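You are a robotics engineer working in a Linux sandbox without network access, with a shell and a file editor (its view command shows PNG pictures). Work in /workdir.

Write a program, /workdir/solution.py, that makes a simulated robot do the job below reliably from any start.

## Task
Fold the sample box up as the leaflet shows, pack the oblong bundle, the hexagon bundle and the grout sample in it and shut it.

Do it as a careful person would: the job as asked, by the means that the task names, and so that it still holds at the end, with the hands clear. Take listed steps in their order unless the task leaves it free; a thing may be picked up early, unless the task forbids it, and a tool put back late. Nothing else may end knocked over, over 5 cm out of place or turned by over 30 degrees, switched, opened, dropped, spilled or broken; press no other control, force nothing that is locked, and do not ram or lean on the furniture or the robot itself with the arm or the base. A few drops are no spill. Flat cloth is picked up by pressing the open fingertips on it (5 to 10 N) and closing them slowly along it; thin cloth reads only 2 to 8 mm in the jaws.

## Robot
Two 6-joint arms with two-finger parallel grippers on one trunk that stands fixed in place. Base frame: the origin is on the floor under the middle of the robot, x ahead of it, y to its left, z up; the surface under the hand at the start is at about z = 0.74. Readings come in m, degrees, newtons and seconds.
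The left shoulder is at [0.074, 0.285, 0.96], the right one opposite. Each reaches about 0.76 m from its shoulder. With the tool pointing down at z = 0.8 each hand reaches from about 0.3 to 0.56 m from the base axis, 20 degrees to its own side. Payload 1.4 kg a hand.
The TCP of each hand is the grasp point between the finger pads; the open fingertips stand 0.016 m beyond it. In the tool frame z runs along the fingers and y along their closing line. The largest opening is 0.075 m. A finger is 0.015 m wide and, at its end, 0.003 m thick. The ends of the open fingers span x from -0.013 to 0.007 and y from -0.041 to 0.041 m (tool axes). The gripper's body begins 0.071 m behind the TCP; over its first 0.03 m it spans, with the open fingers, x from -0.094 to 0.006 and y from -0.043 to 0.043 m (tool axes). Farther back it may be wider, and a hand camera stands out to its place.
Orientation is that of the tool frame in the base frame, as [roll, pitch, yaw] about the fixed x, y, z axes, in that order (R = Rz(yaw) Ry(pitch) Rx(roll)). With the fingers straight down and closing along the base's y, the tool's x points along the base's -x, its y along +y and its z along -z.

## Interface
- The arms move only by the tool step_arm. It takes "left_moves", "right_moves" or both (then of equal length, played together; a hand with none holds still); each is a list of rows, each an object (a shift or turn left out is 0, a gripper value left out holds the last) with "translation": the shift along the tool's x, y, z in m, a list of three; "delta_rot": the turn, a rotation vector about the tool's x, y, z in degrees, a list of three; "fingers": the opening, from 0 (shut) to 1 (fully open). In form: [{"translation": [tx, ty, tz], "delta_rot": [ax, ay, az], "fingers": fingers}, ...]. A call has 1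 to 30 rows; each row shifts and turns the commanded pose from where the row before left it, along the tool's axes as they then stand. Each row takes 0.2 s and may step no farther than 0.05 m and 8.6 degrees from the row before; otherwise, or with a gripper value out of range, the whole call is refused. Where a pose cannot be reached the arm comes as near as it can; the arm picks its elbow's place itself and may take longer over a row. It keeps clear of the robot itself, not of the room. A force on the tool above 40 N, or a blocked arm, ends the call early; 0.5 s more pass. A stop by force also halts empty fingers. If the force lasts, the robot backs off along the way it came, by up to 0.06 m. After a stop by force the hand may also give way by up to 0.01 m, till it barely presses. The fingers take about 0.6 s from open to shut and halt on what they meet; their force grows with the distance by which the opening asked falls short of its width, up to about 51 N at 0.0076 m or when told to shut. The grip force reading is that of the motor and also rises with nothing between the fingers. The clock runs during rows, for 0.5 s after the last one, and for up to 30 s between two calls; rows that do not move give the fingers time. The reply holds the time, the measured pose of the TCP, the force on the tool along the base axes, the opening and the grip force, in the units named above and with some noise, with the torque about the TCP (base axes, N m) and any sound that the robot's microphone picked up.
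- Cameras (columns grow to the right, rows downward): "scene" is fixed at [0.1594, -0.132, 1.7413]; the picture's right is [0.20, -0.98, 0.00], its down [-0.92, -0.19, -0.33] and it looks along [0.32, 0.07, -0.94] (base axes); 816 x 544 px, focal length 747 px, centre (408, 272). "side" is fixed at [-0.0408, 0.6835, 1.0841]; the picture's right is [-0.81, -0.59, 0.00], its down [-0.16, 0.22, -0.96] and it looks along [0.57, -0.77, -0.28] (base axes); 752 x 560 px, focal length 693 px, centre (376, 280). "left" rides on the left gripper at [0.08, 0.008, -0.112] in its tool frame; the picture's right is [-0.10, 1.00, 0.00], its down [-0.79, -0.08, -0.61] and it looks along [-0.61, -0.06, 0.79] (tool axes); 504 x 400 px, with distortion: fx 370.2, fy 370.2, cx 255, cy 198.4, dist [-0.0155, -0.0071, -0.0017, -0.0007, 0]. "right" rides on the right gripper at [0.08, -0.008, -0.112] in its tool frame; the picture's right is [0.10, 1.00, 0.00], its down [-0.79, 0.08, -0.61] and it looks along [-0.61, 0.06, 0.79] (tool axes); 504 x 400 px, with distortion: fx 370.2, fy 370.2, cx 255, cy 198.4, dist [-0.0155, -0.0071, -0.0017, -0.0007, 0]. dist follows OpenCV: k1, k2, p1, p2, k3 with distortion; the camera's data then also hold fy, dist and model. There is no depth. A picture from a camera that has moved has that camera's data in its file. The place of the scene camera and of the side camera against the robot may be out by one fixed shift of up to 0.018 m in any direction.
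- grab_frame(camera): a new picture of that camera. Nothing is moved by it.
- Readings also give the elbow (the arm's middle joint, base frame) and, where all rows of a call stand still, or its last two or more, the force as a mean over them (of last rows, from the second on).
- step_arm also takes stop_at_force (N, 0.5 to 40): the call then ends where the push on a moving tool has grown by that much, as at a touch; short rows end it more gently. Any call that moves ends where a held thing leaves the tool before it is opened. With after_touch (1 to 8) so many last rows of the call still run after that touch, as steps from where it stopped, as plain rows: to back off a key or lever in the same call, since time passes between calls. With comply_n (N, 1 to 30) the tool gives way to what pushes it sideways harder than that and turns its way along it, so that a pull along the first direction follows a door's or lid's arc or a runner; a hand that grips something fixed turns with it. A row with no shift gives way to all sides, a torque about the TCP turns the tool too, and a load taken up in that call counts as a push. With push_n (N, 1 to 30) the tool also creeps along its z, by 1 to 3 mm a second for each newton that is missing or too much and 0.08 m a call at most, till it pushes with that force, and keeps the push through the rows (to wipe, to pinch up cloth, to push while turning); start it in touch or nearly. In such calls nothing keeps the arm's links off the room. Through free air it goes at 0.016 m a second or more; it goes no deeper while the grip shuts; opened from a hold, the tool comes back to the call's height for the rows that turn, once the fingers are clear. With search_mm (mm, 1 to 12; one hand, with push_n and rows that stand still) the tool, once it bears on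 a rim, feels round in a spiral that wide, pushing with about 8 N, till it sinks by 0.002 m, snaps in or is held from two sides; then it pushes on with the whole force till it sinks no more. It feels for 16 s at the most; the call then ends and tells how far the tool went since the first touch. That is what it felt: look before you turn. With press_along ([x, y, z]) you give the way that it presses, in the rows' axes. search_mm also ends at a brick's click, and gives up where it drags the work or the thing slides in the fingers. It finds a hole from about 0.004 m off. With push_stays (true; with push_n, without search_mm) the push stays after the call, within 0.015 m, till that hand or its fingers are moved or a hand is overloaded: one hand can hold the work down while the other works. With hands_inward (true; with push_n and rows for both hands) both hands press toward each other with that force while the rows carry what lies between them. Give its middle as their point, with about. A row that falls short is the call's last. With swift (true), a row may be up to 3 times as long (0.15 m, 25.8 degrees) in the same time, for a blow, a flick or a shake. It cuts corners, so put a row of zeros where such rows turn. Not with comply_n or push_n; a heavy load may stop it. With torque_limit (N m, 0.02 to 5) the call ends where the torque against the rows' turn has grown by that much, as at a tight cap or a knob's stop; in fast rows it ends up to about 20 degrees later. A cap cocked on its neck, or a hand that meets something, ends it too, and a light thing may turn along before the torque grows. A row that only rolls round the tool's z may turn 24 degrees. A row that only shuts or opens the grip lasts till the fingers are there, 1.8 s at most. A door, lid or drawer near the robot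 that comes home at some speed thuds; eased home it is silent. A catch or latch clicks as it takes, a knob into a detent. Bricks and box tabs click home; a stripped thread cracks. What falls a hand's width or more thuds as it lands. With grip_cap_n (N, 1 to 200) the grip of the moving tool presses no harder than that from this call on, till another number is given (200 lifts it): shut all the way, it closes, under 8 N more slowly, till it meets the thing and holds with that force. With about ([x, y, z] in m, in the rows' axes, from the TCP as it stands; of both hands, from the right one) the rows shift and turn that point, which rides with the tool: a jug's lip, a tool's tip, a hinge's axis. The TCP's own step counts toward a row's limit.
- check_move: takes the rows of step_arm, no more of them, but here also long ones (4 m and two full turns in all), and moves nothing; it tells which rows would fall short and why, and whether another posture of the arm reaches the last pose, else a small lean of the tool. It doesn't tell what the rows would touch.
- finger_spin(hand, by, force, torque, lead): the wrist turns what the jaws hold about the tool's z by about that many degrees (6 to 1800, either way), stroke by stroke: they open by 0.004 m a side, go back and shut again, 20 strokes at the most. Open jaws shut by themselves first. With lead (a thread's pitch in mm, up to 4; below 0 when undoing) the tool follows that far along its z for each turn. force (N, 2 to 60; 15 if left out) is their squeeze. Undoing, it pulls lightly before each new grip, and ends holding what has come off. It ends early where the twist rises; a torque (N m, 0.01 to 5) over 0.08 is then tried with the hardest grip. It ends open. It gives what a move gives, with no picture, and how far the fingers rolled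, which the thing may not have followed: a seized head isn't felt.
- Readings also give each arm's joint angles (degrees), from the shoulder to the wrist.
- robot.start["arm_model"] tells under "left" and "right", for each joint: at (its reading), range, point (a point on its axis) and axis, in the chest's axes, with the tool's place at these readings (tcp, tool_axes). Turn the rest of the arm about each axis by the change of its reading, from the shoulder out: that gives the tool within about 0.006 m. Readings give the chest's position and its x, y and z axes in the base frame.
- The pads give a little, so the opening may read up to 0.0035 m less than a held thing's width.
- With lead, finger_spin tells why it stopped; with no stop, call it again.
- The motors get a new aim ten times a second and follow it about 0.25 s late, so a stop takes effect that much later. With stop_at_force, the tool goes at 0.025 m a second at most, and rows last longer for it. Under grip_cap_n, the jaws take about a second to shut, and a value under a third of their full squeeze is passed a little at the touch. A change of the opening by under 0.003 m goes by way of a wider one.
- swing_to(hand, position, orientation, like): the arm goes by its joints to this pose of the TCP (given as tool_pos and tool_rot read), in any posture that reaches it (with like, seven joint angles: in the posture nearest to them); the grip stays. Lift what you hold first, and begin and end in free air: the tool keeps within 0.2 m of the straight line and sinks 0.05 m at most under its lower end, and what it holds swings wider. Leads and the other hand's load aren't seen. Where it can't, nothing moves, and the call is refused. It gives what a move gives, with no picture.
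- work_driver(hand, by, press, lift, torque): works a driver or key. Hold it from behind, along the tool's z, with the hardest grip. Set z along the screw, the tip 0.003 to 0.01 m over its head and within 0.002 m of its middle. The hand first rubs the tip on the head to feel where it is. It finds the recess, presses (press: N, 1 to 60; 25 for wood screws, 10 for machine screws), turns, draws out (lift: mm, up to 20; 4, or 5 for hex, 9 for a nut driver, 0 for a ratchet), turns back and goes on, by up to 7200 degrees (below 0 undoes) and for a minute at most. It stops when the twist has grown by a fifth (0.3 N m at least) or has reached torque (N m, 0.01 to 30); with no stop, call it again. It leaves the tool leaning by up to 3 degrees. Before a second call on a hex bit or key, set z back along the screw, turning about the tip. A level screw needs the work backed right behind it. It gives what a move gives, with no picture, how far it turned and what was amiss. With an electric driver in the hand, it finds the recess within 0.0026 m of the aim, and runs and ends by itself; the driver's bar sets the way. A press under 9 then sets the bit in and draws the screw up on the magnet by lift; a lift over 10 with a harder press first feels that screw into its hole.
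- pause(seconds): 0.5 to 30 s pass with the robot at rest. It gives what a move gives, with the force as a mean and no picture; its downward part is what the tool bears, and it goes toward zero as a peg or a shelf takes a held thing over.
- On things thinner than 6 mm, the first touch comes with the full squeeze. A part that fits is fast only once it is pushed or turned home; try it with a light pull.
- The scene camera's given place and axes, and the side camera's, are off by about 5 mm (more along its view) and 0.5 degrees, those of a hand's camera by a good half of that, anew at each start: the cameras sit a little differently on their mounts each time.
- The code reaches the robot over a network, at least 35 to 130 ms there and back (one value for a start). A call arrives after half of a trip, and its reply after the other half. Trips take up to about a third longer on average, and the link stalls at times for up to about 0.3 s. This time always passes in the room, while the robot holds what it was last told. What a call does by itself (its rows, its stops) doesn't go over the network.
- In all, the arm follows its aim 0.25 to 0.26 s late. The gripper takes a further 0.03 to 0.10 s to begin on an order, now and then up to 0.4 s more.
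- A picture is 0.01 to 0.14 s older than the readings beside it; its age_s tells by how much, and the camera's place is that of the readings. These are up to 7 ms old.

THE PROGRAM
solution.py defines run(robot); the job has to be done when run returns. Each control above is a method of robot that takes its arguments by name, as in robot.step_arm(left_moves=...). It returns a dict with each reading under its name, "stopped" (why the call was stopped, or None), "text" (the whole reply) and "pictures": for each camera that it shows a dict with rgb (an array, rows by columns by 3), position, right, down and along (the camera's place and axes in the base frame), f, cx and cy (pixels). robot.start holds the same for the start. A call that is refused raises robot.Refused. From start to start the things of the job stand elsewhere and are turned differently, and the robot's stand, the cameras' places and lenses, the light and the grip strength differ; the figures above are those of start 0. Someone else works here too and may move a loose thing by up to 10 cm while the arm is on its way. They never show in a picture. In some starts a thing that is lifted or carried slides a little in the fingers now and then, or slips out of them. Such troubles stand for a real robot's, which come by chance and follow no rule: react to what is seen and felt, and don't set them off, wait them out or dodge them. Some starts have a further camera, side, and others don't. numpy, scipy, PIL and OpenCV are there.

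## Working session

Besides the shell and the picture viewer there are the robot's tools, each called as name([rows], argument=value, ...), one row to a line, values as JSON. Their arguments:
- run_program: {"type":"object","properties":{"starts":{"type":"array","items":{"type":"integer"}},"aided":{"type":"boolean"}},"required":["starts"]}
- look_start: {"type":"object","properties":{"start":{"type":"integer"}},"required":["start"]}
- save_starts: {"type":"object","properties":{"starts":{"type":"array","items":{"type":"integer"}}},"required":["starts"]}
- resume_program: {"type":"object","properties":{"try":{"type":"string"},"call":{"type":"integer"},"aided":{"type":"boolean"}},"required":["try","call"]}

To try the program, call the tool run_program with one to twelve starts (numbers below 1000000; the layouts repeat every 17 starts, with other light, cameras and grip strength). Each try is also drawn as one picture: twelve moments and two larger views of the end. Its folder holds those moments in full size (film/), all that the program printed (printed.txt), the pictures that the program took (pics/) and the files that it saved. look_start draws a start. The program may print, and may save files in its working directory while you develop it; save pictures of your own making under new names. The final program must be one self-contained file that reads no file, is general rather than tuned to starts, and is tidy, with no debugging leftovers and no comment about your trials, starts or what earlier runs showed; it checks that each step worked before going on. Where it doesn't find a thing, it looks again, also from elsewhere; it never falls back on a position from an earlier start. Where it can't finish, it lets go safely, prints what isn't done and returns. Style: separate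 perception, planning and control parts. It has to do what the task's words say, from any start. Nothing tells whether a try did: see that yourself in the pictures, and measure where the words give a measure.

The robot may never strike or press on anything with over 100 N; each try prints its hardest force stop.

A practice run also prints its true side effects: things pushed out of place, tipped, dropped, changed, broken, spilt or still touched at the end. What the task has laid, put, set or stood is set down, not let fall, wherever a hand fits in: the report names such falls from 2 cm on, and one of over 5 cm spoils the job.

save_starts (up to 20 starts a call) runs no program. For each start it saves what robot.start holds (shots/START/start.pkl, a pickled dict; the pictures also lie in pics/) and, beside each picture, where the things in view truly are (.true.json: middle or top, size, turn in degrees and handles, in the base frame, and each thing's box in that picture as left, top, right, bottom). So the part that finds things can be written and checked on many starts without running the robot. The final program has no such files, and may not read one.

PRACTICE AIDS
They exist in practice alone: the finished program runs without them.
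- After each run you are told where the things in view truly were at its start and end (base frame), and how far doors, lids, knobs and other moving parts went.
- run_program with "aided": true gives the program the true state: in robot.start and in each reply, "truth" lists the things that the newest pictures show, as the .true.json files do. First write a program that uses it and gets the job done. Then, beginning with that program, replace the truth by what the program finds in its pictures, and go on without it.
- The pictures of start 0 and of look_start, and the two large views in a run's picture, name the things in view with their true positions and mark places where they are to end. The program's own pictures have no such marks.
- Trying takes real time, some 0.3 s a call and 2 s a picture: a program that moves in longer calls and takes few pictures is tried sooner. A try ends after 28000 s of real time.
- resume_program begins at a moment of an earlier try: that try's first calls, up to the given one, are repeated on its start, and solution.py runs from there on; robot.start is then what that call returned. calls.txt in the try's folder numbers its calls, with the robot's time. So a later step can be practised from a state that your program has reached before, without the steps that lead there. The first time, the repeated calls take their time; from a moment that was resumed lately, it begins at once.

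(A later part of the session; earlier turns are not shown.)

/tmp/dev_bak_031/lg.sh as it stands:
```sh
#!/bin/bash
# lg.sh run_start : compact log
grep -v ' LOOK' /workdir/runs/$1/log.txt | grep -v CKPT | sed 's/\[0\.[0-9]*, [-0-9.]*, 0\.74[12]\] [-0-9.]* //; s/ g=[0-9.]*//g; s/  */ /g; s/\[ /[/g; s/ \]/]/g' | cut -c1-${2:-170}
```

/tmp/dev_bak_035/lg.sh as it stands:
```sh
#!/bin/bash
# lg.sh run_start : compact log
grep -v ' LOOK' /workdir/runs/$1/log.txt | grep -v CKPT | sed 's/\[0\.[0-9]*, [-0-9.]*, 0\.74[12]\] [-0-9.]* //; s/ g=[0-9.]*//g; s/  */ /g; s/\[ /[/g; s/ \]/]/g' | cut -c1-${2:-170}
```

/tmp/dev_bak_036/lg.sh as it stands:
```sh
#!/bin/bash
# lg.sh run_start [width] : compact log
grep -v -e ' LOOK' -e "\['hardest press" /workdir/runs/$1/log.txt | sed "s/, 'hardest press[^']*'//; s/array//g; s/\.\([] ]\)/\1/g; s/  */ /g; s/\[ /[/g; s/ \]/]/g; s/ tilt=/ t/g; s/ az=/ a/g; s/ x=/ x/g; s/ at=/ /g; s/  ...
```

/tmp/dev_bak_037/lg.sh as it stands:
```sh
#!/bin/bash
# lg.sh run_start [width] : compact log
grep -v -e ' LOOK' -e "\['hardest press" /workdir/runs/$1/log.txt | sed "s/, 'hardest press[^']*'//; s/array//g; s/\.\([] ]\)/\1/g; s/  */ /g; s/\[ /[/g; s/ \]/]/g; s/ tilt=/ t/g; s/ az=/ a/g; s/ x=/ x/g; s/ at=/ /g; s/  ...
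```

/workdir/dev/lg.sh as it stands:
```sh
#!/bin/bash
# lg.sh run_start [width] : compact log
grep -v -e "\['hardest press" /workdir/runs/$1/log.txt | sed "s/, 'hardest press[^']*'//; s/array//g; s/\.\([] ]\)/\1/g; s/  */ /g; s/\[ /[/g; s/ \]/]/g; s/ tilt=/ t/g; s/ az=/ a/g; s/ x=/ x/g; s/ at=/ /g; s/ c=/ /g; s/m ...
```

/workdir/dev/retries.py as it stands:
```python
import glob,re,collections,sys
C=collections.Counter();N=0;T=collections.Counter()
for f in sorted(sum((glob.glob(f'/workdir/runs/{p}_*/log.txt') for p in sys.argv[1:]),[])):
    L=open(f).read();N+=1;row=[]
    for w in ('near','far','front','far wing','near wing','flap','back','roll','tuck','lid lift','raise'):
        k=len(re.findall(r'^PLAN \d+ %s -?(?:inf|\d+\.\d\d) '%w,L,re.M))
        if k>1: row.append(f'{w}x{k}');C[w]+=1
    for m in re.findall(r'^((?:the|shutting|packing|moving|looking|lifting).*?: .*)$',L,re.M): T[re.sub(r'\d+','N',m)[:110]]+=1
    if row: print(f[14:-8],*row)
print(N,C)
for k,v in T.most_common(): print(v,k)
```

run_program(starts=[137,129,120,19], aided=true)

```text
start 137: the program ran to its end; ended at 804 s after 687 calls; force stops 1, the hardest at 40 N; side effects: none; picture: runs/053_start137/film.png
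truly, at the start (base frame, m): sample box middle [0.468, 0.131, 0.741], turned -18.0 degrees; oblong bundle middle [0.649, -0.332, 0.75], turned 0.0 degrees; sample box inside top [0.469, 0.133, 0.743], turned -18.0 degrees; hexagon bundle middle [0.409, -0.141, 0.75], turned 158.0 degrees; grout sample middle [0.619, -0.149, 0.755], turned 9.0 degrees; sample box left front ear middle [0.324, 0.064, 0.741], turned to -0.0 degrees (shut 90.0, open 0.0); sample box left side middle [0.357, 0.167, 0.741], turned to 0.0 degrees (shut 90.0, open 0.0); sample box front wall middle [0.436, 0.029, 0.741], turned to -0.0 degrees (shut 90.0, open 0.0); sample box wall top middle [0.427, 0.002, 0.741], turned to -0.0 degrees (shut 90.0, open 0.0); sample box inner wall middle [0.418, -0.025, 0.741], turned to -0.0 degrees (shut 90.0, open 0.0); sample box left back ear middle [0.389, 0.269, 0.741], turned to 0.0 degrees (shut 90.0, open 0.0); sample box back wall middle [0.501, 0.234, 0.741], turned to -0.0 degrees (shut 90.0, open 0.0); sample box right front ear middle [0.547, -0.007, 0.741], turned to -0.0 degrees (shut 90.0, open 0.0); sample box right side middle [0.58, 0.096, 0.741], turned to 0.0 degrees (shut 90.0, open 0.0); sample box left lid wing middle [0.431, 0.366, 0.741], turned to 0.0 degrees (shut 90.0, open 0.0); sample box right back ear middle [0.612, 0.198, 0.741], turned to 0.0 degrees (shut 90.0, open 0.0)
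truly, at the end (base frame, m): sample box middle [0.366, 0.046, 0.742], turned 1.0 degrees; oblong bundle middle [0.649, -0.332, 0.75], turned 0.0 degrees; sample box inside top [0.366, 0.047, 0.743], turned 1.0 degrees; hexagon bundle middle [0.487, -0.414, 0.75], turned 158.0 degrees; grout sample middle [0.377, -0.416, 0.755], turned 19.0 degrees; sample box right back ear middle [0.426, 0.126, 0.766], turned to 87.8 degrees (shut 90.0, open 0.0); sample box left back ear middle [0.301, 0.123, 0.766], turned to 87.9 degrees (shut 90.0, open 0.0); sample box back wall middle [0.363, 0.153, 0.742], turned to -0.0 degrees (shut 90.0, open 0.0); sample box wall top middle [0.368, -0.033, 0.793], turned to 84.3 degrees (shut 90.0, open 0.0); sample box right side middle [0.456, 0.048, 0.767], turned to 91.4 degrees (shut 90.0, open 0.0); sample box left side middle [0.275, 0.043, 0.767], turned to 91.4 degrees (shut 90.0, open 0.0); sample box lid middle [0.36, 0.255, 0.741], turned to 0.0 degrees (shut 90.0, open 0.0); sample box inner wall middle [0.367, -0.029, 0.768], turned to 94.8 degrees (shut 90.0, open 0.0); sample box front wall middle [0.368, -0.036, 0.767], turned to 89.5 degrees (shut 90.0, open 0.0); sample box left front ear middle [0.306, -0.034, 0.766], turned to 89.6 degrees (shut 90.0, open 0.0); sample box right front ear middle [0.429, -0.031, 0.766], turned to 89.6 degrees (shut 90.0, open 0.0)
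truly, parts that move: sample box left front ear turns from 90 (shut) to 0 (open) degrees: -0 at the start, -52.8 to 150.3 on the way, 89.6 at the end; sample box left side turns from 90 (shut) to 0 (open) degrees: 0 at the start, 0 to 153 on the way, 91.4 at the end; sample box front wall turns from 90 (shut) to 0 (open) degrees: -0 at the start, -0.3 to 90.8 on the way, 89.5 at the end; sample box wall top turns from 90 (shut) to 0 (open) degrees: -0 at the start, -13.2 to 85.6 on the way, 84.3 at the end; sample box inner wall turns from 90 (shut) to 0 (open) degrees: -0 at the start, -0 to 139.2 on the way, 94.8 at the end; sample box left back ear turns from 90 (shut) to 0 (open) degrees: 0 at the start, -47.7 to 150.1 on the way, 87.9 at the end; sample box back wall turns from 90 (shut) to 0 (open) degrees: -0 at the start, -1.6 to 1.1 on the way, -0 at the end; sample box right front ear turns from 90 (shut) to 0 (open) degrees: -0 at the start, -54.4 to 149.2 on the way, 89.6 at the end

start 129: the program ran to its end; ended at 1005 s after 814 calls; force stops 1, the hardest at 40 N; side effects: none; picture: runs/053_start129/film.png
truly, at the start (base frame, m): sample box middle [0.37, 0.226, 0.741], turned 5.0 degrees; oblong bundle middle [0.485, -0.237, 0.75], turned 25.0 degrees; sample box inside top [0.369, 0.227, 0.743], turned 5.0 degrees; hexagon bundle middle [0.308, -0.148, 0.75], turned 164.0 degrees; grout sample middle [0.247, 0.006, 0.755], turned 98.0 degrees; sample box left front ear middle [0.262, 0.109, 0.741], turned to -0.0 degrees (shut 90.0, open 0.0); sample box front wall middle [0.378, 0.119, 0.741], turned to -0.0 degrees (shut 90.0, open 0.0); sample box left side middle [0.253, 0.216, 0.741], turned to 0.0 degrees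 (shut 90.0, open 0.0); sample box wall top middle [0.381, 0.09, 0.741], turned to -0.0 degrees (shut 90.0, open 0.0); sample box inner wall middle [0.383, 0.062, 0.741], turned to -0.0 degrees (shut 90.0, open 0.0); sample box left back ear middle [0.244, 0.322, 0.741], turned to 0.0 degrees (shut 90.0, open 0.0); sample box right front ear middle [0.495, 0.128, 0.741], turned to -0.0 degrees (shut 90.0, open 0.0); sample box back wall middle [0.361, 0.333, 0.741], turned to -0.0 degrees (shut 90.0, open 0.0); sample box right side middle [0.486, 0.235, 0.741], turned to 0.0 degrees (shut 90.0, open 0.0); sample box right back ear middle [0.477, 0.342, 0.741], turned to 0.0 degrees (shut 90.0, open 0.0); sample box left lid wing middle [0.246, 0.429, 0.741], turned to 0.0 degrees (shut 90.0, open 0.0)
truly, at the end (base frame, m): sample box middle [0.371, 0.02, 0.741], turned 1.0 degrees; oblong bundle middle [0.533, -0.315, 0.751], turned 41.0 degrees; sample box inside top [0.371, 0.022, 0.743], turned 1.0 degrees; hexagon bundle middle [0.366, -0.317, 0.75], turned 142.0 degrees; grout sample middle [0.442, -0.253, 0.755], turned 37.0 degrees; sample box right back ear middle [0.433, 0.1, 0.767], turned to 88.4 degrees (shut 90.0, open 0.0); sample box left back ear middle [0.308, 0.099, 0.766], turned to 87.8 degrees (shut 90.0, open 0.0); sample box back wall middle [0.37, 0.128, 0.742], turned to 0.0 degrees (shut 90.0, open 0.0); sample box right side middle [0.462, 0.021, 0.767], turned to 90.8 degrees (shut 90.0, open 0.0); sample box wall top middle [0.372, -0.058, 0.793], turned to 87.2 degrees (shut 90.0, open 0.0); sample box lid middle [0.369, 0.23, 0.742], turned to -0.0 degrees (shut 90.0, open 0.0); sample box right lid wing middle [0.476, 0.234,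 0.742], turned to 0.2 degrees (shut 90.0, open 0.0); sample box left side middle [0.28, 0.019, 0.767], turned to 91.1 degrees (shut 90.0, open 0.0); sample box inner wall middle [0.372, -0.054, 0.768], turned to 92.0 degrees (shut 90.0, open 0.0); sample box left front ear middle [0.31, -0.059, 0.766], turned to 89.6 degrees (shut 90.0, open 0.0); sample box front wall middle [0.372, -0.061, 0.767], turned to 89.5 degrees (shut 90.0, open 0.0)
truly, parts that move: sample box left front ear turns from 90 (shut) to 0 (open) degrees: -0 at the start, -46.4 to 152.4 on the way, 89.6 at the end; sample box front wall turns from 90 (shut) to 0 (open) degrees: -0 at the start, -0.3 to 90.6 on the way, 89.5 at the end; sample box left side turns from 90 (shut) to 0 (open) degrees: 0 at the start, -0.1 to 152 on the way, 91.1 at the end; sample box wall top turns from 90 (shut) to 0 (open) degrees: -0 at the start, -0.1 to 88.3 on the way, 87.2 at the end; sample box inner wall turns from 90 (shut) to 0 (open) degrees: -0 at the start, -0.2 to 135.2 on the way, 92 at the end; sample box left back ear turns from 90 (shut) to 0 (open) degrees: 0 at the start, -49.3 to 149.1 on the way, 87.8 at the end; sample box right front ear turns from 90 (shut) to 0 (open) degrees: -0 at the start, -73.3 to 147.4 on the way, 89.6 at the end; sample box back wall turns from 90 (shut) to 0 (open) degrees: -0 at the start, -3.1 to 1 on the way, 0 at the end

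start 120: the program ran to its end; ended at 687 s after 537 calls; force stops 0; side effects: none; picture: runs/053_start120/film.png
truly, at the start (base frame, m): sample box middle [0.468, 0.131, 0.741], turned -18.0 degrees; oblong bundle middle [0.649, -0.332, 0.75], turned 0.0 degrees; sample box inside top [0.469, 0.133, 0.743], turned -18.0 degrees; hexagon bundle middle [0.409, -0.141, 0.75], turned 158.0 degrees; grout sample middle [0.619, -0.149, 0.755], turned 9.0 degrees; sample box left side middle [0.357, 0.167, 0.741], turned to 0.0 degrees (shut 90.0, open 0.0); sample box left front ear middle [0.324, 0.064, 0.741], turned to -0.0 degrees (shut 90.0, open 0.0); sample box left back ear middle [0.389, 0.269, 0.741], turned to 0.0 degrees (shut 90.0, open 0.0); sample box inner wall middle [0.418, -0.025, 0.741], turned to -0.0 degrees (shut 90.0, open 0.0); sample box front wall middle [0.436, 0.029, 0.741], turned to -0.0 degrees (shut 90.0, open 0.0); sample box wall top middle [0.427, 0.002, 0.741], turned to -0.0 degrees (shut 90.0, open 0.0); sample box back wall middle [0.501, 0.234, 0.741], turned to -0.0 degrees (shut 90.0, open 0.0); sample box right front ear middle [0.547, -0.007, 0.741], turned to -0.0 degrees (shut 90.0, open 0.0); sample box left lid wing middle [0.431, 0.366, 0.741], turned to 0.0 degrees (shut 90.0, open 0.0); sample box right side middle [0.58, 0.096, 0.741], turned to 0.0 degrees (shut 90.0, open 0.0); sample box lid middle [0.532, 0.331, 0.741], turned to 0.0 degrees (shut 90.0, open 0.0)
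truly, at the end (base frame, m): sample box middle [0.371, 0.018, 0.741], turned 1.0 degrees; oblong bundle middle [0.649, -0.332, 0.75], turned 0.0 degrees; sample box inside top [0.371, 0.019, 0.743], turned 1.0 degrees; hexagon bundle middle [0.481, -0.401, 0.75], turned 136.0 degrees; grout sample middle [0.375, -0.36, 0.755], turned 19.0 degrees; sample box right back ear middle [0.432, 0.098, 0.766], turned to 88.2 degrees (shut 90.0, open 0.0); sample box left back ear middle [0.307, 0.096, 0.766], turned to 87.8 degrees (shut 90.0, open 0.0); sample box back wall middle [0.369, 0.125, 0.741], turned to 0.0 degrees (shut 90.0, open 0.0); sample box wall top middle [0.372, -0.061, 0.793], turned to 89.2 degrees (shut 90.0, open 0.0); sample box lid middle [0.368, 0.227, 0.741], turned to -0.0 degrees (shut 90.0, open 0.0); sample box right side middle [0.462, 0.019, 0.767], turned to 91.1 degrees (shut 90.0, open 0.0); sample box left side middle [0.28, 0.016, 0.767], turned to 91.2 degrees (shut 90.0, open 0.0); sample box right lid wing middle [0.474, 0.232, 0.742], turned to 0.1 degrees (shut 90.0, open 0.0); sample box inner wall middle [0.372, -0.057, 0.767], turned to 90.0 degrees (shut 90.0, open 0.0); sample box front wall middle [0.372, -0.064, 0.767], turned to 89.4 degrees (shut 90.0, open 0.0); sample box left front ear middle [0.311, -0.062, 0.766], turned to 89.6 degrees (shut 90.0, open 0.0)
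truly, parts that move: sample box left side turns from 90 (shut) to 0 (open) degrees: 0 at the start, 0 to 152.6 on the way, 91.2 at the end; sample box left front ear turns from 90 (shut) to 0 (open) degrees: -0 at the start, -51.5 to 150.1 on the way, 89.6 at the end; sample box left back ear turns from 90 (shut) to 0 (open) degrees: 0 at the start, -47.3 to 149.3 on the way, 87.8 at the end; sample box inner wall turns from 90 (shut) to 0 (open) degrees: -0 at the start, -0 to 138.5 on the way, 90 at the end; sample box front wall turns from 90 (shut) to 0 (open) degrees: -0 at the start, -0.3 to 90.6 on the way, 89.4 at the end; sample box wall top turns from 90 (shut) to 0 (open) degrees: -0 at the start, -0 to 90.5 on the way, 89.2 at the end; sample box back wall turns from 90 (shut) to 0 (open) degrees: -0 at the start, -1.5 to 0.2 on the way, 0 at the end; sample box right front ear turns from 90 (shut) to 0 (open) degrees: -0 at the start, -51.7 to 149.9 on the way, 89.6 at the end

start 19: the program ran to its end; ended at 801 s after 675 calls; force stops 2, the hardest at 40 N; side effects: none; picture: runs/053_start19/film.png
truly, at the start (base frame, m): sample box middle [0.468, 0.097, 0.741], turned 4.0 degrees; oblong bundle middle [0.384, -0.218, 0.75], turned -109.0 degrees; sample box inside top [0.467, 0.099, 0.743], turned 4.0 degrees; hexagon bundle middle [0.684, -0.162, 0.75], turned 31.0 degrees; grout sample middle [0.3, -0.131, 0.755], turned 171.0 degrees; sample box left side middle [0.351, 0.089, 0.741], turned to 0.0 degrees (shut 90.0, open 0.0); sample box left back ear middle [0.343, 0.196, 0.741], turned to 0.0 degrees (shut 90.0, open 0.0); sample box left front ear middle [0.359, -0.018, 0.741], turned to -0.0 degrees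 (shut 90.0, open 0.0); sample box back wall middle [0.46, 0.204, 0.741], turned to -0.0 degrees (shut 90.0, open 0.0); sample box front wall middle [0.475, -0.01, 0.741], turned to -0.0 degrees (shut 90.0, open 0.0); sample box inner wall middle [0.479, -0.067, 0.741], turned to -0.0 degrees (shut 90.0, open 0.0); sample box left lid wing middle [0.346, 0.302, 0.741], turned to 0.0 degrees (shut 90.0, open 0.0); sample box wall top middle [0.477, -0.038, 0.741], turned to -0.0 degrees (shut 90.0, open 0.0); sample box lid middle [0.453, 0.306, 0.741], turned to 0.0 degrees (shut 90.0, open 0.0); sample box right side middle [0.584, 0.106, 0.741], turned to 0.0 degrees (shut 90.0, open 0.0); sample box right back ear middle [0.577, 0.212, 0.741], turned to 0.0 degrees (shut 90.0, open 0.0)
truly, at the end (base frame, m): sample box middle [0.372, -0.019, 0.742], turned 8.0 degrees; oblong bundle middle [0.359, -0.384, 0.751], turned -160.0 degrees; sample box inside top [0.371, -0.017, 0.743], turned 8.0 degrees; hexagon bundle middle [0.684, -0.162, 0.75], turned 31.0 degrees; grout sample middle [0.49, -0.384, 0.755], turned 122.0 degrees; sample box right back ear middle [0.424, 0.068, 0.768], turned to 88.6 degrees (shut 90.0, open 0.0); sample box left back ear middle [0.298, 0.051, 0.768], turned to 88.0 degrees (shut 90.0, open 0.0); sample box back wall middle [0.357, 0.087, 0.742], turned to -0.0 degrees (shut 90.0, open 0.0); sample box right side middle [0.463, -0.007, 0.767], turned to 88.9 degrees (shut 90.0, open 0.0); sample box wall top middle [0.382, -0.097, 0.793], turned to 82.0 degrees (shut 90.0, open 0.0); sample box lid middle [0.344, 0.188, 0.741], turned to 0.0 degrees (shut 90.0, open 0.0); sample box left side middle [0.28, -0.031, 0.767], turned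 to 88.9 degrees (shut 90.0, open 0.0); sample box left front ear middle [0.32, -0.105, 0.768], turned to 89.6 degrees (shut 90.0, open 0.0); sample box inner wall middle [0.382, -0.093, 0.768], turned to 97.1 degrees (shut 90.0, open 0.0); sample box front wall middle [0.382, -0.1, 0.767], turned to 89.5 degrees (shut 90.0, open 0.0); sample box right lid wing middle [0.449, 0.206, 0.742], turned to 0.2 degrees (shut 90.0, open 0.0)
truly, parts that move: sample box left side turns from 90 (shut) to 0 (open) degrees: 0 at the start, -0.3 to 139.2 on the way, 88.9 at the end; sample box left back ear turns from 90 (shut) to 0 (open) degrees: 0 at the start, -9.6 to 149.5 on the way, 88 at the end; sample box left front ear turns from 90 (shut) to 0 (open) degrees: -0 at the start, -9.6 to 150.5 on the way, 89.6 at the end; sample box back wall turns from 90 (shut) to 0 (open) degrees: -0 at the start, -1.4 to 0.8 on the way, -0 at the end; sample box front wall turns from 90 (shut) to 0 (open) degrees: -0 at the start, -0.3 to 90.6 on the way, 89.5 at the end; sample box inner wall turns from 90 (shut) to 0 (open) degrees: -0 at the start, -0.1 to 126.1 on the way, 97.1 at the end; sample box left lid wing turns from 90 (shut) to 0 (open) degrees: 0 at the start, 0 to 0 on the way, 0 at the end; sample box wall top turns from 90 (shut) to 0 (open) degrees: -0 at the start, -0 to 82.3 on the way, 82 at the end
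```

```bash
cd /workdir; python3 dev/retries.py 053; for s in 137 129 120 19; do echo == $s; dev/lg.sh 053_start$s 200 | sed -n '/DONE the front wall [0-9]/,/DONE the inner/p' | grep -v "left the tool" | sed -E 's/ (ffe|nfe|far|near|nbe|fbe)=[-0-9\/~]+//g; s/ l: w=[0-9.]+ \[[^]]*\]//; s/ L [lrs]+ [-0-9 ]+/ L /; s/(front|inner|top)=//g' | cut -c1-90; done; dev/lg.sh 053_start129 120 | sed -n '/DONE the far side/,/DONE the near side/p' | grep -v " L "
```

```text
053_start120 rollx2
053_start129 nearx3 farx2 rollx2
053_start137 rollx3
053_start19 farx2 rollx2
4 Counter({'roll': 4, 'far': 2, 'near': 1})
1 the far side: a move was stopped: stopped in row N (right hand): the arm was blocked (hand on something outsid
1 the far side: the box is not bent as it seemed
1 the inner wall: a move was stopped: stopped in row N (left hand): the arm was blocked; the commanded pose is n
1 moving the samples aside: it has been moved
1 the near side: its edge did not come up
== 137
DONE the front wall 484 t=610 cpu=47
P 485 roll 0.74 r 0.37 -40.0 t22 a-87 x-180 | l 0.32 [-20 55 3] t0 a-180 x-150
490 L box -3 0 0 
 528 tucked 90 137 17 0 r: w=26.0 [-1 -2 5]
 531 closed 91 125 50 0 r: w=11.6 [-2 1 5]
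539 L box -4 1 0 49/52 31/22 77/81
P 540 roll 2.15 r 0.70 -40.0 t22 a-87 x-180 | l 1.14 [0 55 3] t24 a180 x-145
545 L box -4 1 0 30/22 77/81
 >> 574 ['stopped in row 1 (left hand): the arm was blocked']
the inner wall: a move was stopped: stopped in row 1 (left hand): the arm was blocked
580 L *** box -4 1 0 50/52 15/5 76/81
P 581 roll 1.97 r 0.56 -40.0 t22 a-87 x-180 | l 0.39 [-20 55 3] t0 a-180 x-150
586 L box -4 1 0 15/5 75/81
 621 tucked 70 113 7 0 r: w=39.4 [1 -8 -14]
 624 closed 76 120 -1 0 r: w=38.5 [0 -21 -27]
 628 pressed 80 125 -6 0 r: w=30.1 [4 -21 -36]
 632 squeezed 87 133 -13 0 r: w=23.7 [4 -22 -36]
 635 squeezed 88 134 -13 0 r: w=21.8 [2 -24 -39]
 638 pressed 91 136 -13 0 r: w=19.8 [6 -23 -32]
 642 squeezed 91 121 16 0 r: w=26.1 [11 -26 -27]
 645 pressed 91 119 21 0 r: w=25.4 [11 -26 -25]
 650 squeezed 90 129 37 0 r: w=14.9 [10 -18 -11]
 653 pressed 90 127 42 0 r: w=13.2 [9 -17 -10]
 657 squeezed 90 124 51 0 r: w=11.4 [9 -16 -8]
 660 pressed 90 123 53 0 r: w=11.3 [9 -16 -8]
 665 squeezed 90 119 60 0 r: w=8.7 [8 -14 -10]
 668 pressed 90 109 70 0 r: w=11.0 [8 -13 -9]
 671 pressed 90 109 70 0 r: w=11.0 [7 -12 -7]
 675 squeezed 90 110 70 0 r: w=9.0 [7 -11 -7]
 >> 676 ['heard: click, click']
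 678 pressed 90 95 86 2 r: w=11.2 [6 -12 -5]
686 L box -4 -3 0 91/90 89/84 90/95
DONE the inner wall 686 t=801 cpu=61
== 129
DONE the front wall 704 t=897 cpu=81
P 705 roll 0.68 r 0.33 -40.0 t22 a-87 x-180 | l 0.30 [-20 55 3] t0 a-180 x-150
710 L box 2 -5 -1 
 740 tucked 90 135 18 0 r: w=25.6 [9 -0 1]
 743 closed 91 126 48 0 r: w=11.8 [9 -0 -0]
751 L box 1 -6 -1 51/51 26/21 74/75
P 752 roll 2.08 r 0.67 -40.0 t22 a-87 x-180 | l 1.12 [0 55 3] t24 a180 x-145
757 L box 1 -6 -1 
 784 tucked 89 126 31 0 r: w=25.1 [2 -1 4]
 787 closed 91 124 50 0 r: w=11.8 [3 -1 2]
 791 pressed 90 118 59 0 r: w=10.6 [1 1 -5]
 795 squeezed 90 120 60 0 r: w=8.3 [1 2 -5]
 798 pressed 90 108 70 0 r: w=10.8 [3 2 -3]
 802 squeezed 90 109 69 0 r: w=9.5 [3 2 -3]
 >> 803 ['heard: click, click']
 805 pressed 90 92 88 2 r: w=10.8 [3 2 -2]
813 L box 1 -5 -2 89/90 89/87 90/92
DONE the inner wall 813 t=1002 cpu=88
== 120
DONE the front wall 422 t=570 cpu=45
P 423 roll 0.76 r 0.39 -40.0 t22 a-87 x-180 | l 0.32 [-20 55 3] t0 a-180 x-150
428 L box -5 2 1 
 457 tucked 90 138 15 0 r: w=23.9 [5 1 -0]
 460 closed 91 127 46 0 r: w=12.7 [4 -0 -1]
468 L box -5 2 0 50/52 27/20 76/78
P 469 roll 2.24 r 0.70 -40.0 t22 a-87 x-180 | l 1.24 [0 55 3] t24 a180 x-145
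474 L box -5 2 0 26/20
 506 tucked 89 125 30 0 r: w=26.9 [1 1 3]
 510 closed 90 123 52 0 r: w=11.9 [2 3 3]
 514 pressed 90 120 56 0 r: w=11.0 [3 4 -7]
 518 squeezed 90 121 58 0 r: w=8.6 [3 5 -7]
 521 pressed 90 108 70 0 r: w=11.2 [5 5 -6]
 525 squeezed 90 108 72 0 r: w=9.3 [5 6 -6]
 >> 526 ['heard: click, click']
 528 pressed 90 90 90 2 r: w=11.8 [6 4 -5]
536 L box -5 2 0 88/89 89/89 90/90
DONE the inner wall 536 t=684 cpu=52
== 19
DONE the front wall 580 t=706 cpu=52
P 581 roll 1.05 r 0.58 -40.0 t22 a-87 x-180 | l 0.18 [0 55 3] t12 a-150 x-150
586 L box -1 16 2 
 618 tucked 90 126 24 0 r: w=26.6 [4 -2 -3]
 621 closed 90 124 50 0 r: w=12.1 [4 -2 -5]
629 L box -1 16 2 51/52 26/23 74/73
P 630 roll 2.42 r 0.89 -40.0 t22 a-87 x-180 | l 0.80 [0 55 3] t24 a90 x-125
635 L box -1 16 2 
 657 tucked 90 120 38 0 r: w=23.1 [-0 -1 -1]
 662 closed 90 120 57 0 r: w=10.4 [-2 -2 -2]
 >> 664 ['heard: click, click']
 666 pressed 90 98 82 2 r: w=10.1 [0 -0 -10]
674 L box -1 17 2 86/90 89/82 90/97
DONE the inner wall 674 t=797 cpu=58
DONE the far side 235 t=291 cpu=40
P 235 slide [39 2 20] 1 0.00 l 0.00 [122 55 0] t5 a-180 x90 | -
 245 pinched 0 l: w=2.2 [-0 0 -0]
 246 towed 0 l: w=2.2 [-3 -1 -1]
P 250 lift near 27 0.05 l 0.05 [-74 0 3] t7 a106 x82 | -
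 265 rolled 0 l: w=51.2 [-8 2 4]
 277 rolled 0 l: w=47.7 [-3 -2 4]
 289 rolled 0 l: w=46.6 [-4 -4 5]
 301 rolled 0 l: w=47.1 [-8 -4 5]
P 307 lift near 27 0.13 l 0.13 [-74 -28 3] t7 a106 x82 | -
 322 rolled 0 l: w=62.1 [-3 -7 1]
P 330 near 2.64 r 0.89 -55.0 t32 a-112 x97 | l 0.21 [25 0 3] t12 a120 x-179
 369 over 0 l: w=0.0 [-7 -6 2] r: w=0.2 [6 12 3]
P 386 slide [39 5 30] 1 0.19 l 0.19 [122 55 0] t10 a119 x89 | -
 395 pinched 0 l: w=2.3 [2 -2 2]
 396 towed 0 l: w=2.3 [-5 -1 -0]
P 401 near 2.26 r 0.64 -55.0 t24 a-135 x95 | l 0.09 [25 -25 3] t12 a60 x91
 426 over near=48 0 l: w=0.1 [-5 0 1] r: w=0.1 [12 8 0]
 459 over near=95 nfe=6 0 l: w=0.1 [-4 -1 1] r: w=0.1 [34 10 16]
P 469 near 1.28 r 0.52 -55.0 t24 a-158 x93 | l 0.23 [25 -55 3] t12 a90 x121
 497 over near=148 nbe=-29 nfe=-29 0 l: w=0.0 [-4 -2 1] r: w=0.0 [-1 5 -9]
DONE the near side 506 t=615 cpu=62
```

```bash
cd /workdir; ls dev bak; grep -n "ensure(\|LATCHING\|family, 6" dev/job.py
```

```text
bak:
046
047
050

dev:
an1.py
an10.py
an11.py
an12.py
an13.py
an14.py
an2.py
an3.py
an4.py
an5.py
an6.py
an7.py
an8.py
an9.py
bear.py
build.py
cal.py
calls.py
ctl.py
devh.py
devj.py
draw.py
e1.py
e10.py
e11.py
e12.py
e13.py
e14.py
e15.py
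e16.py
e17.py
e18.py
e19.py
e2.py
e20.py
e3.py
e4.py
e5.py
e6.py
e7.py
e8.py
e9.py
ed.py
exp_base.py
fake.py
fake2.py
fing.py
fit0.py
fk.sh
job.py
kin.py
ld.sh
lerr.py
lg.sh
ls.sh
map1.py
mk.sh
model.py
mont.py
off.py
place.py
plan.py
plot.py
replay.py
retries.py
rollstat.py
rsum.py
see.py
shape.py
sim.py
sites.pkl
t1.py
t2.py
t3.py
t4.py
t5.py
t6.py
t7.py
t8.py
t9.py
tips.py
track.py
util.py
wload.py
x_retry.py
x_unbend.py
zoom.py
7:LATCHING = ((19, 19, 200), (24, 24, 200), (24, 24, 14), (24, 3, 200), (24, 24, 200), (27, 27, 20), (21, 3, 200), (24, 24, 200))
54:    def ensure(self, what, done, act, creases=(), tries=5):
700:        for press, least, squeeze in LATCHING:
781:        self.ensure("moving the samples aside", lambda: len(parked) == len(ITEMS), park, tries=10)
803:            self.ensure("the %s side" % side, self.bent(side, 81.5), lambda: self.fold(side, 162, 10, 18), FOLDS[side].family, 6)
807:        self.ensure("the front wall's edge", lambda: not is_flat(self.belief.angles(), "front"), lambda: self.raise_edge("front"), ["inner"])
809:            self.ensure("the " + ear, self.bent(ear, 76), lambda: self.turn_ear(ear), [ear])
813:        self.ensure("the front wall", self.bent("front", 24), lambda: self.fold("front", 72, 0), CHAIN)
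814:        self.ensure("the inner wall", lambda: self.rig.clicks and self.belief.angle("front") > STAYS_UP, self.roll_front, CHAIN)
822:            self.ensure("the " + wing, self.bent(wing, 88), lambda: self.fold(wing, 162, 8, 14), [wing])
823:        self.ensure("the flap", self.bent("flap", 52), lambda: self.fold("flap", 114 + 4 * self.whim, 5, 16), ["flap"])
824:        self.ensure("lifting the lid", lambda: angle("back") + 0.7 * angle("lid") > 11, self.lift_lid, LID_CHAIN)
825:        self.ensure("the back wall", self.bent("back", 28), self.fold_back, LID_CHAIN)
829:            self.ensure("packing the " + name, lambda: name in self.packed, lambda: self.pack(name), tries=6)
833:        self.ensure("shutting the lid", lambda: angle("back") + angle("lid") > 166 and self.amiss < 2, self.shut, LID_CHAIN, 7)
```

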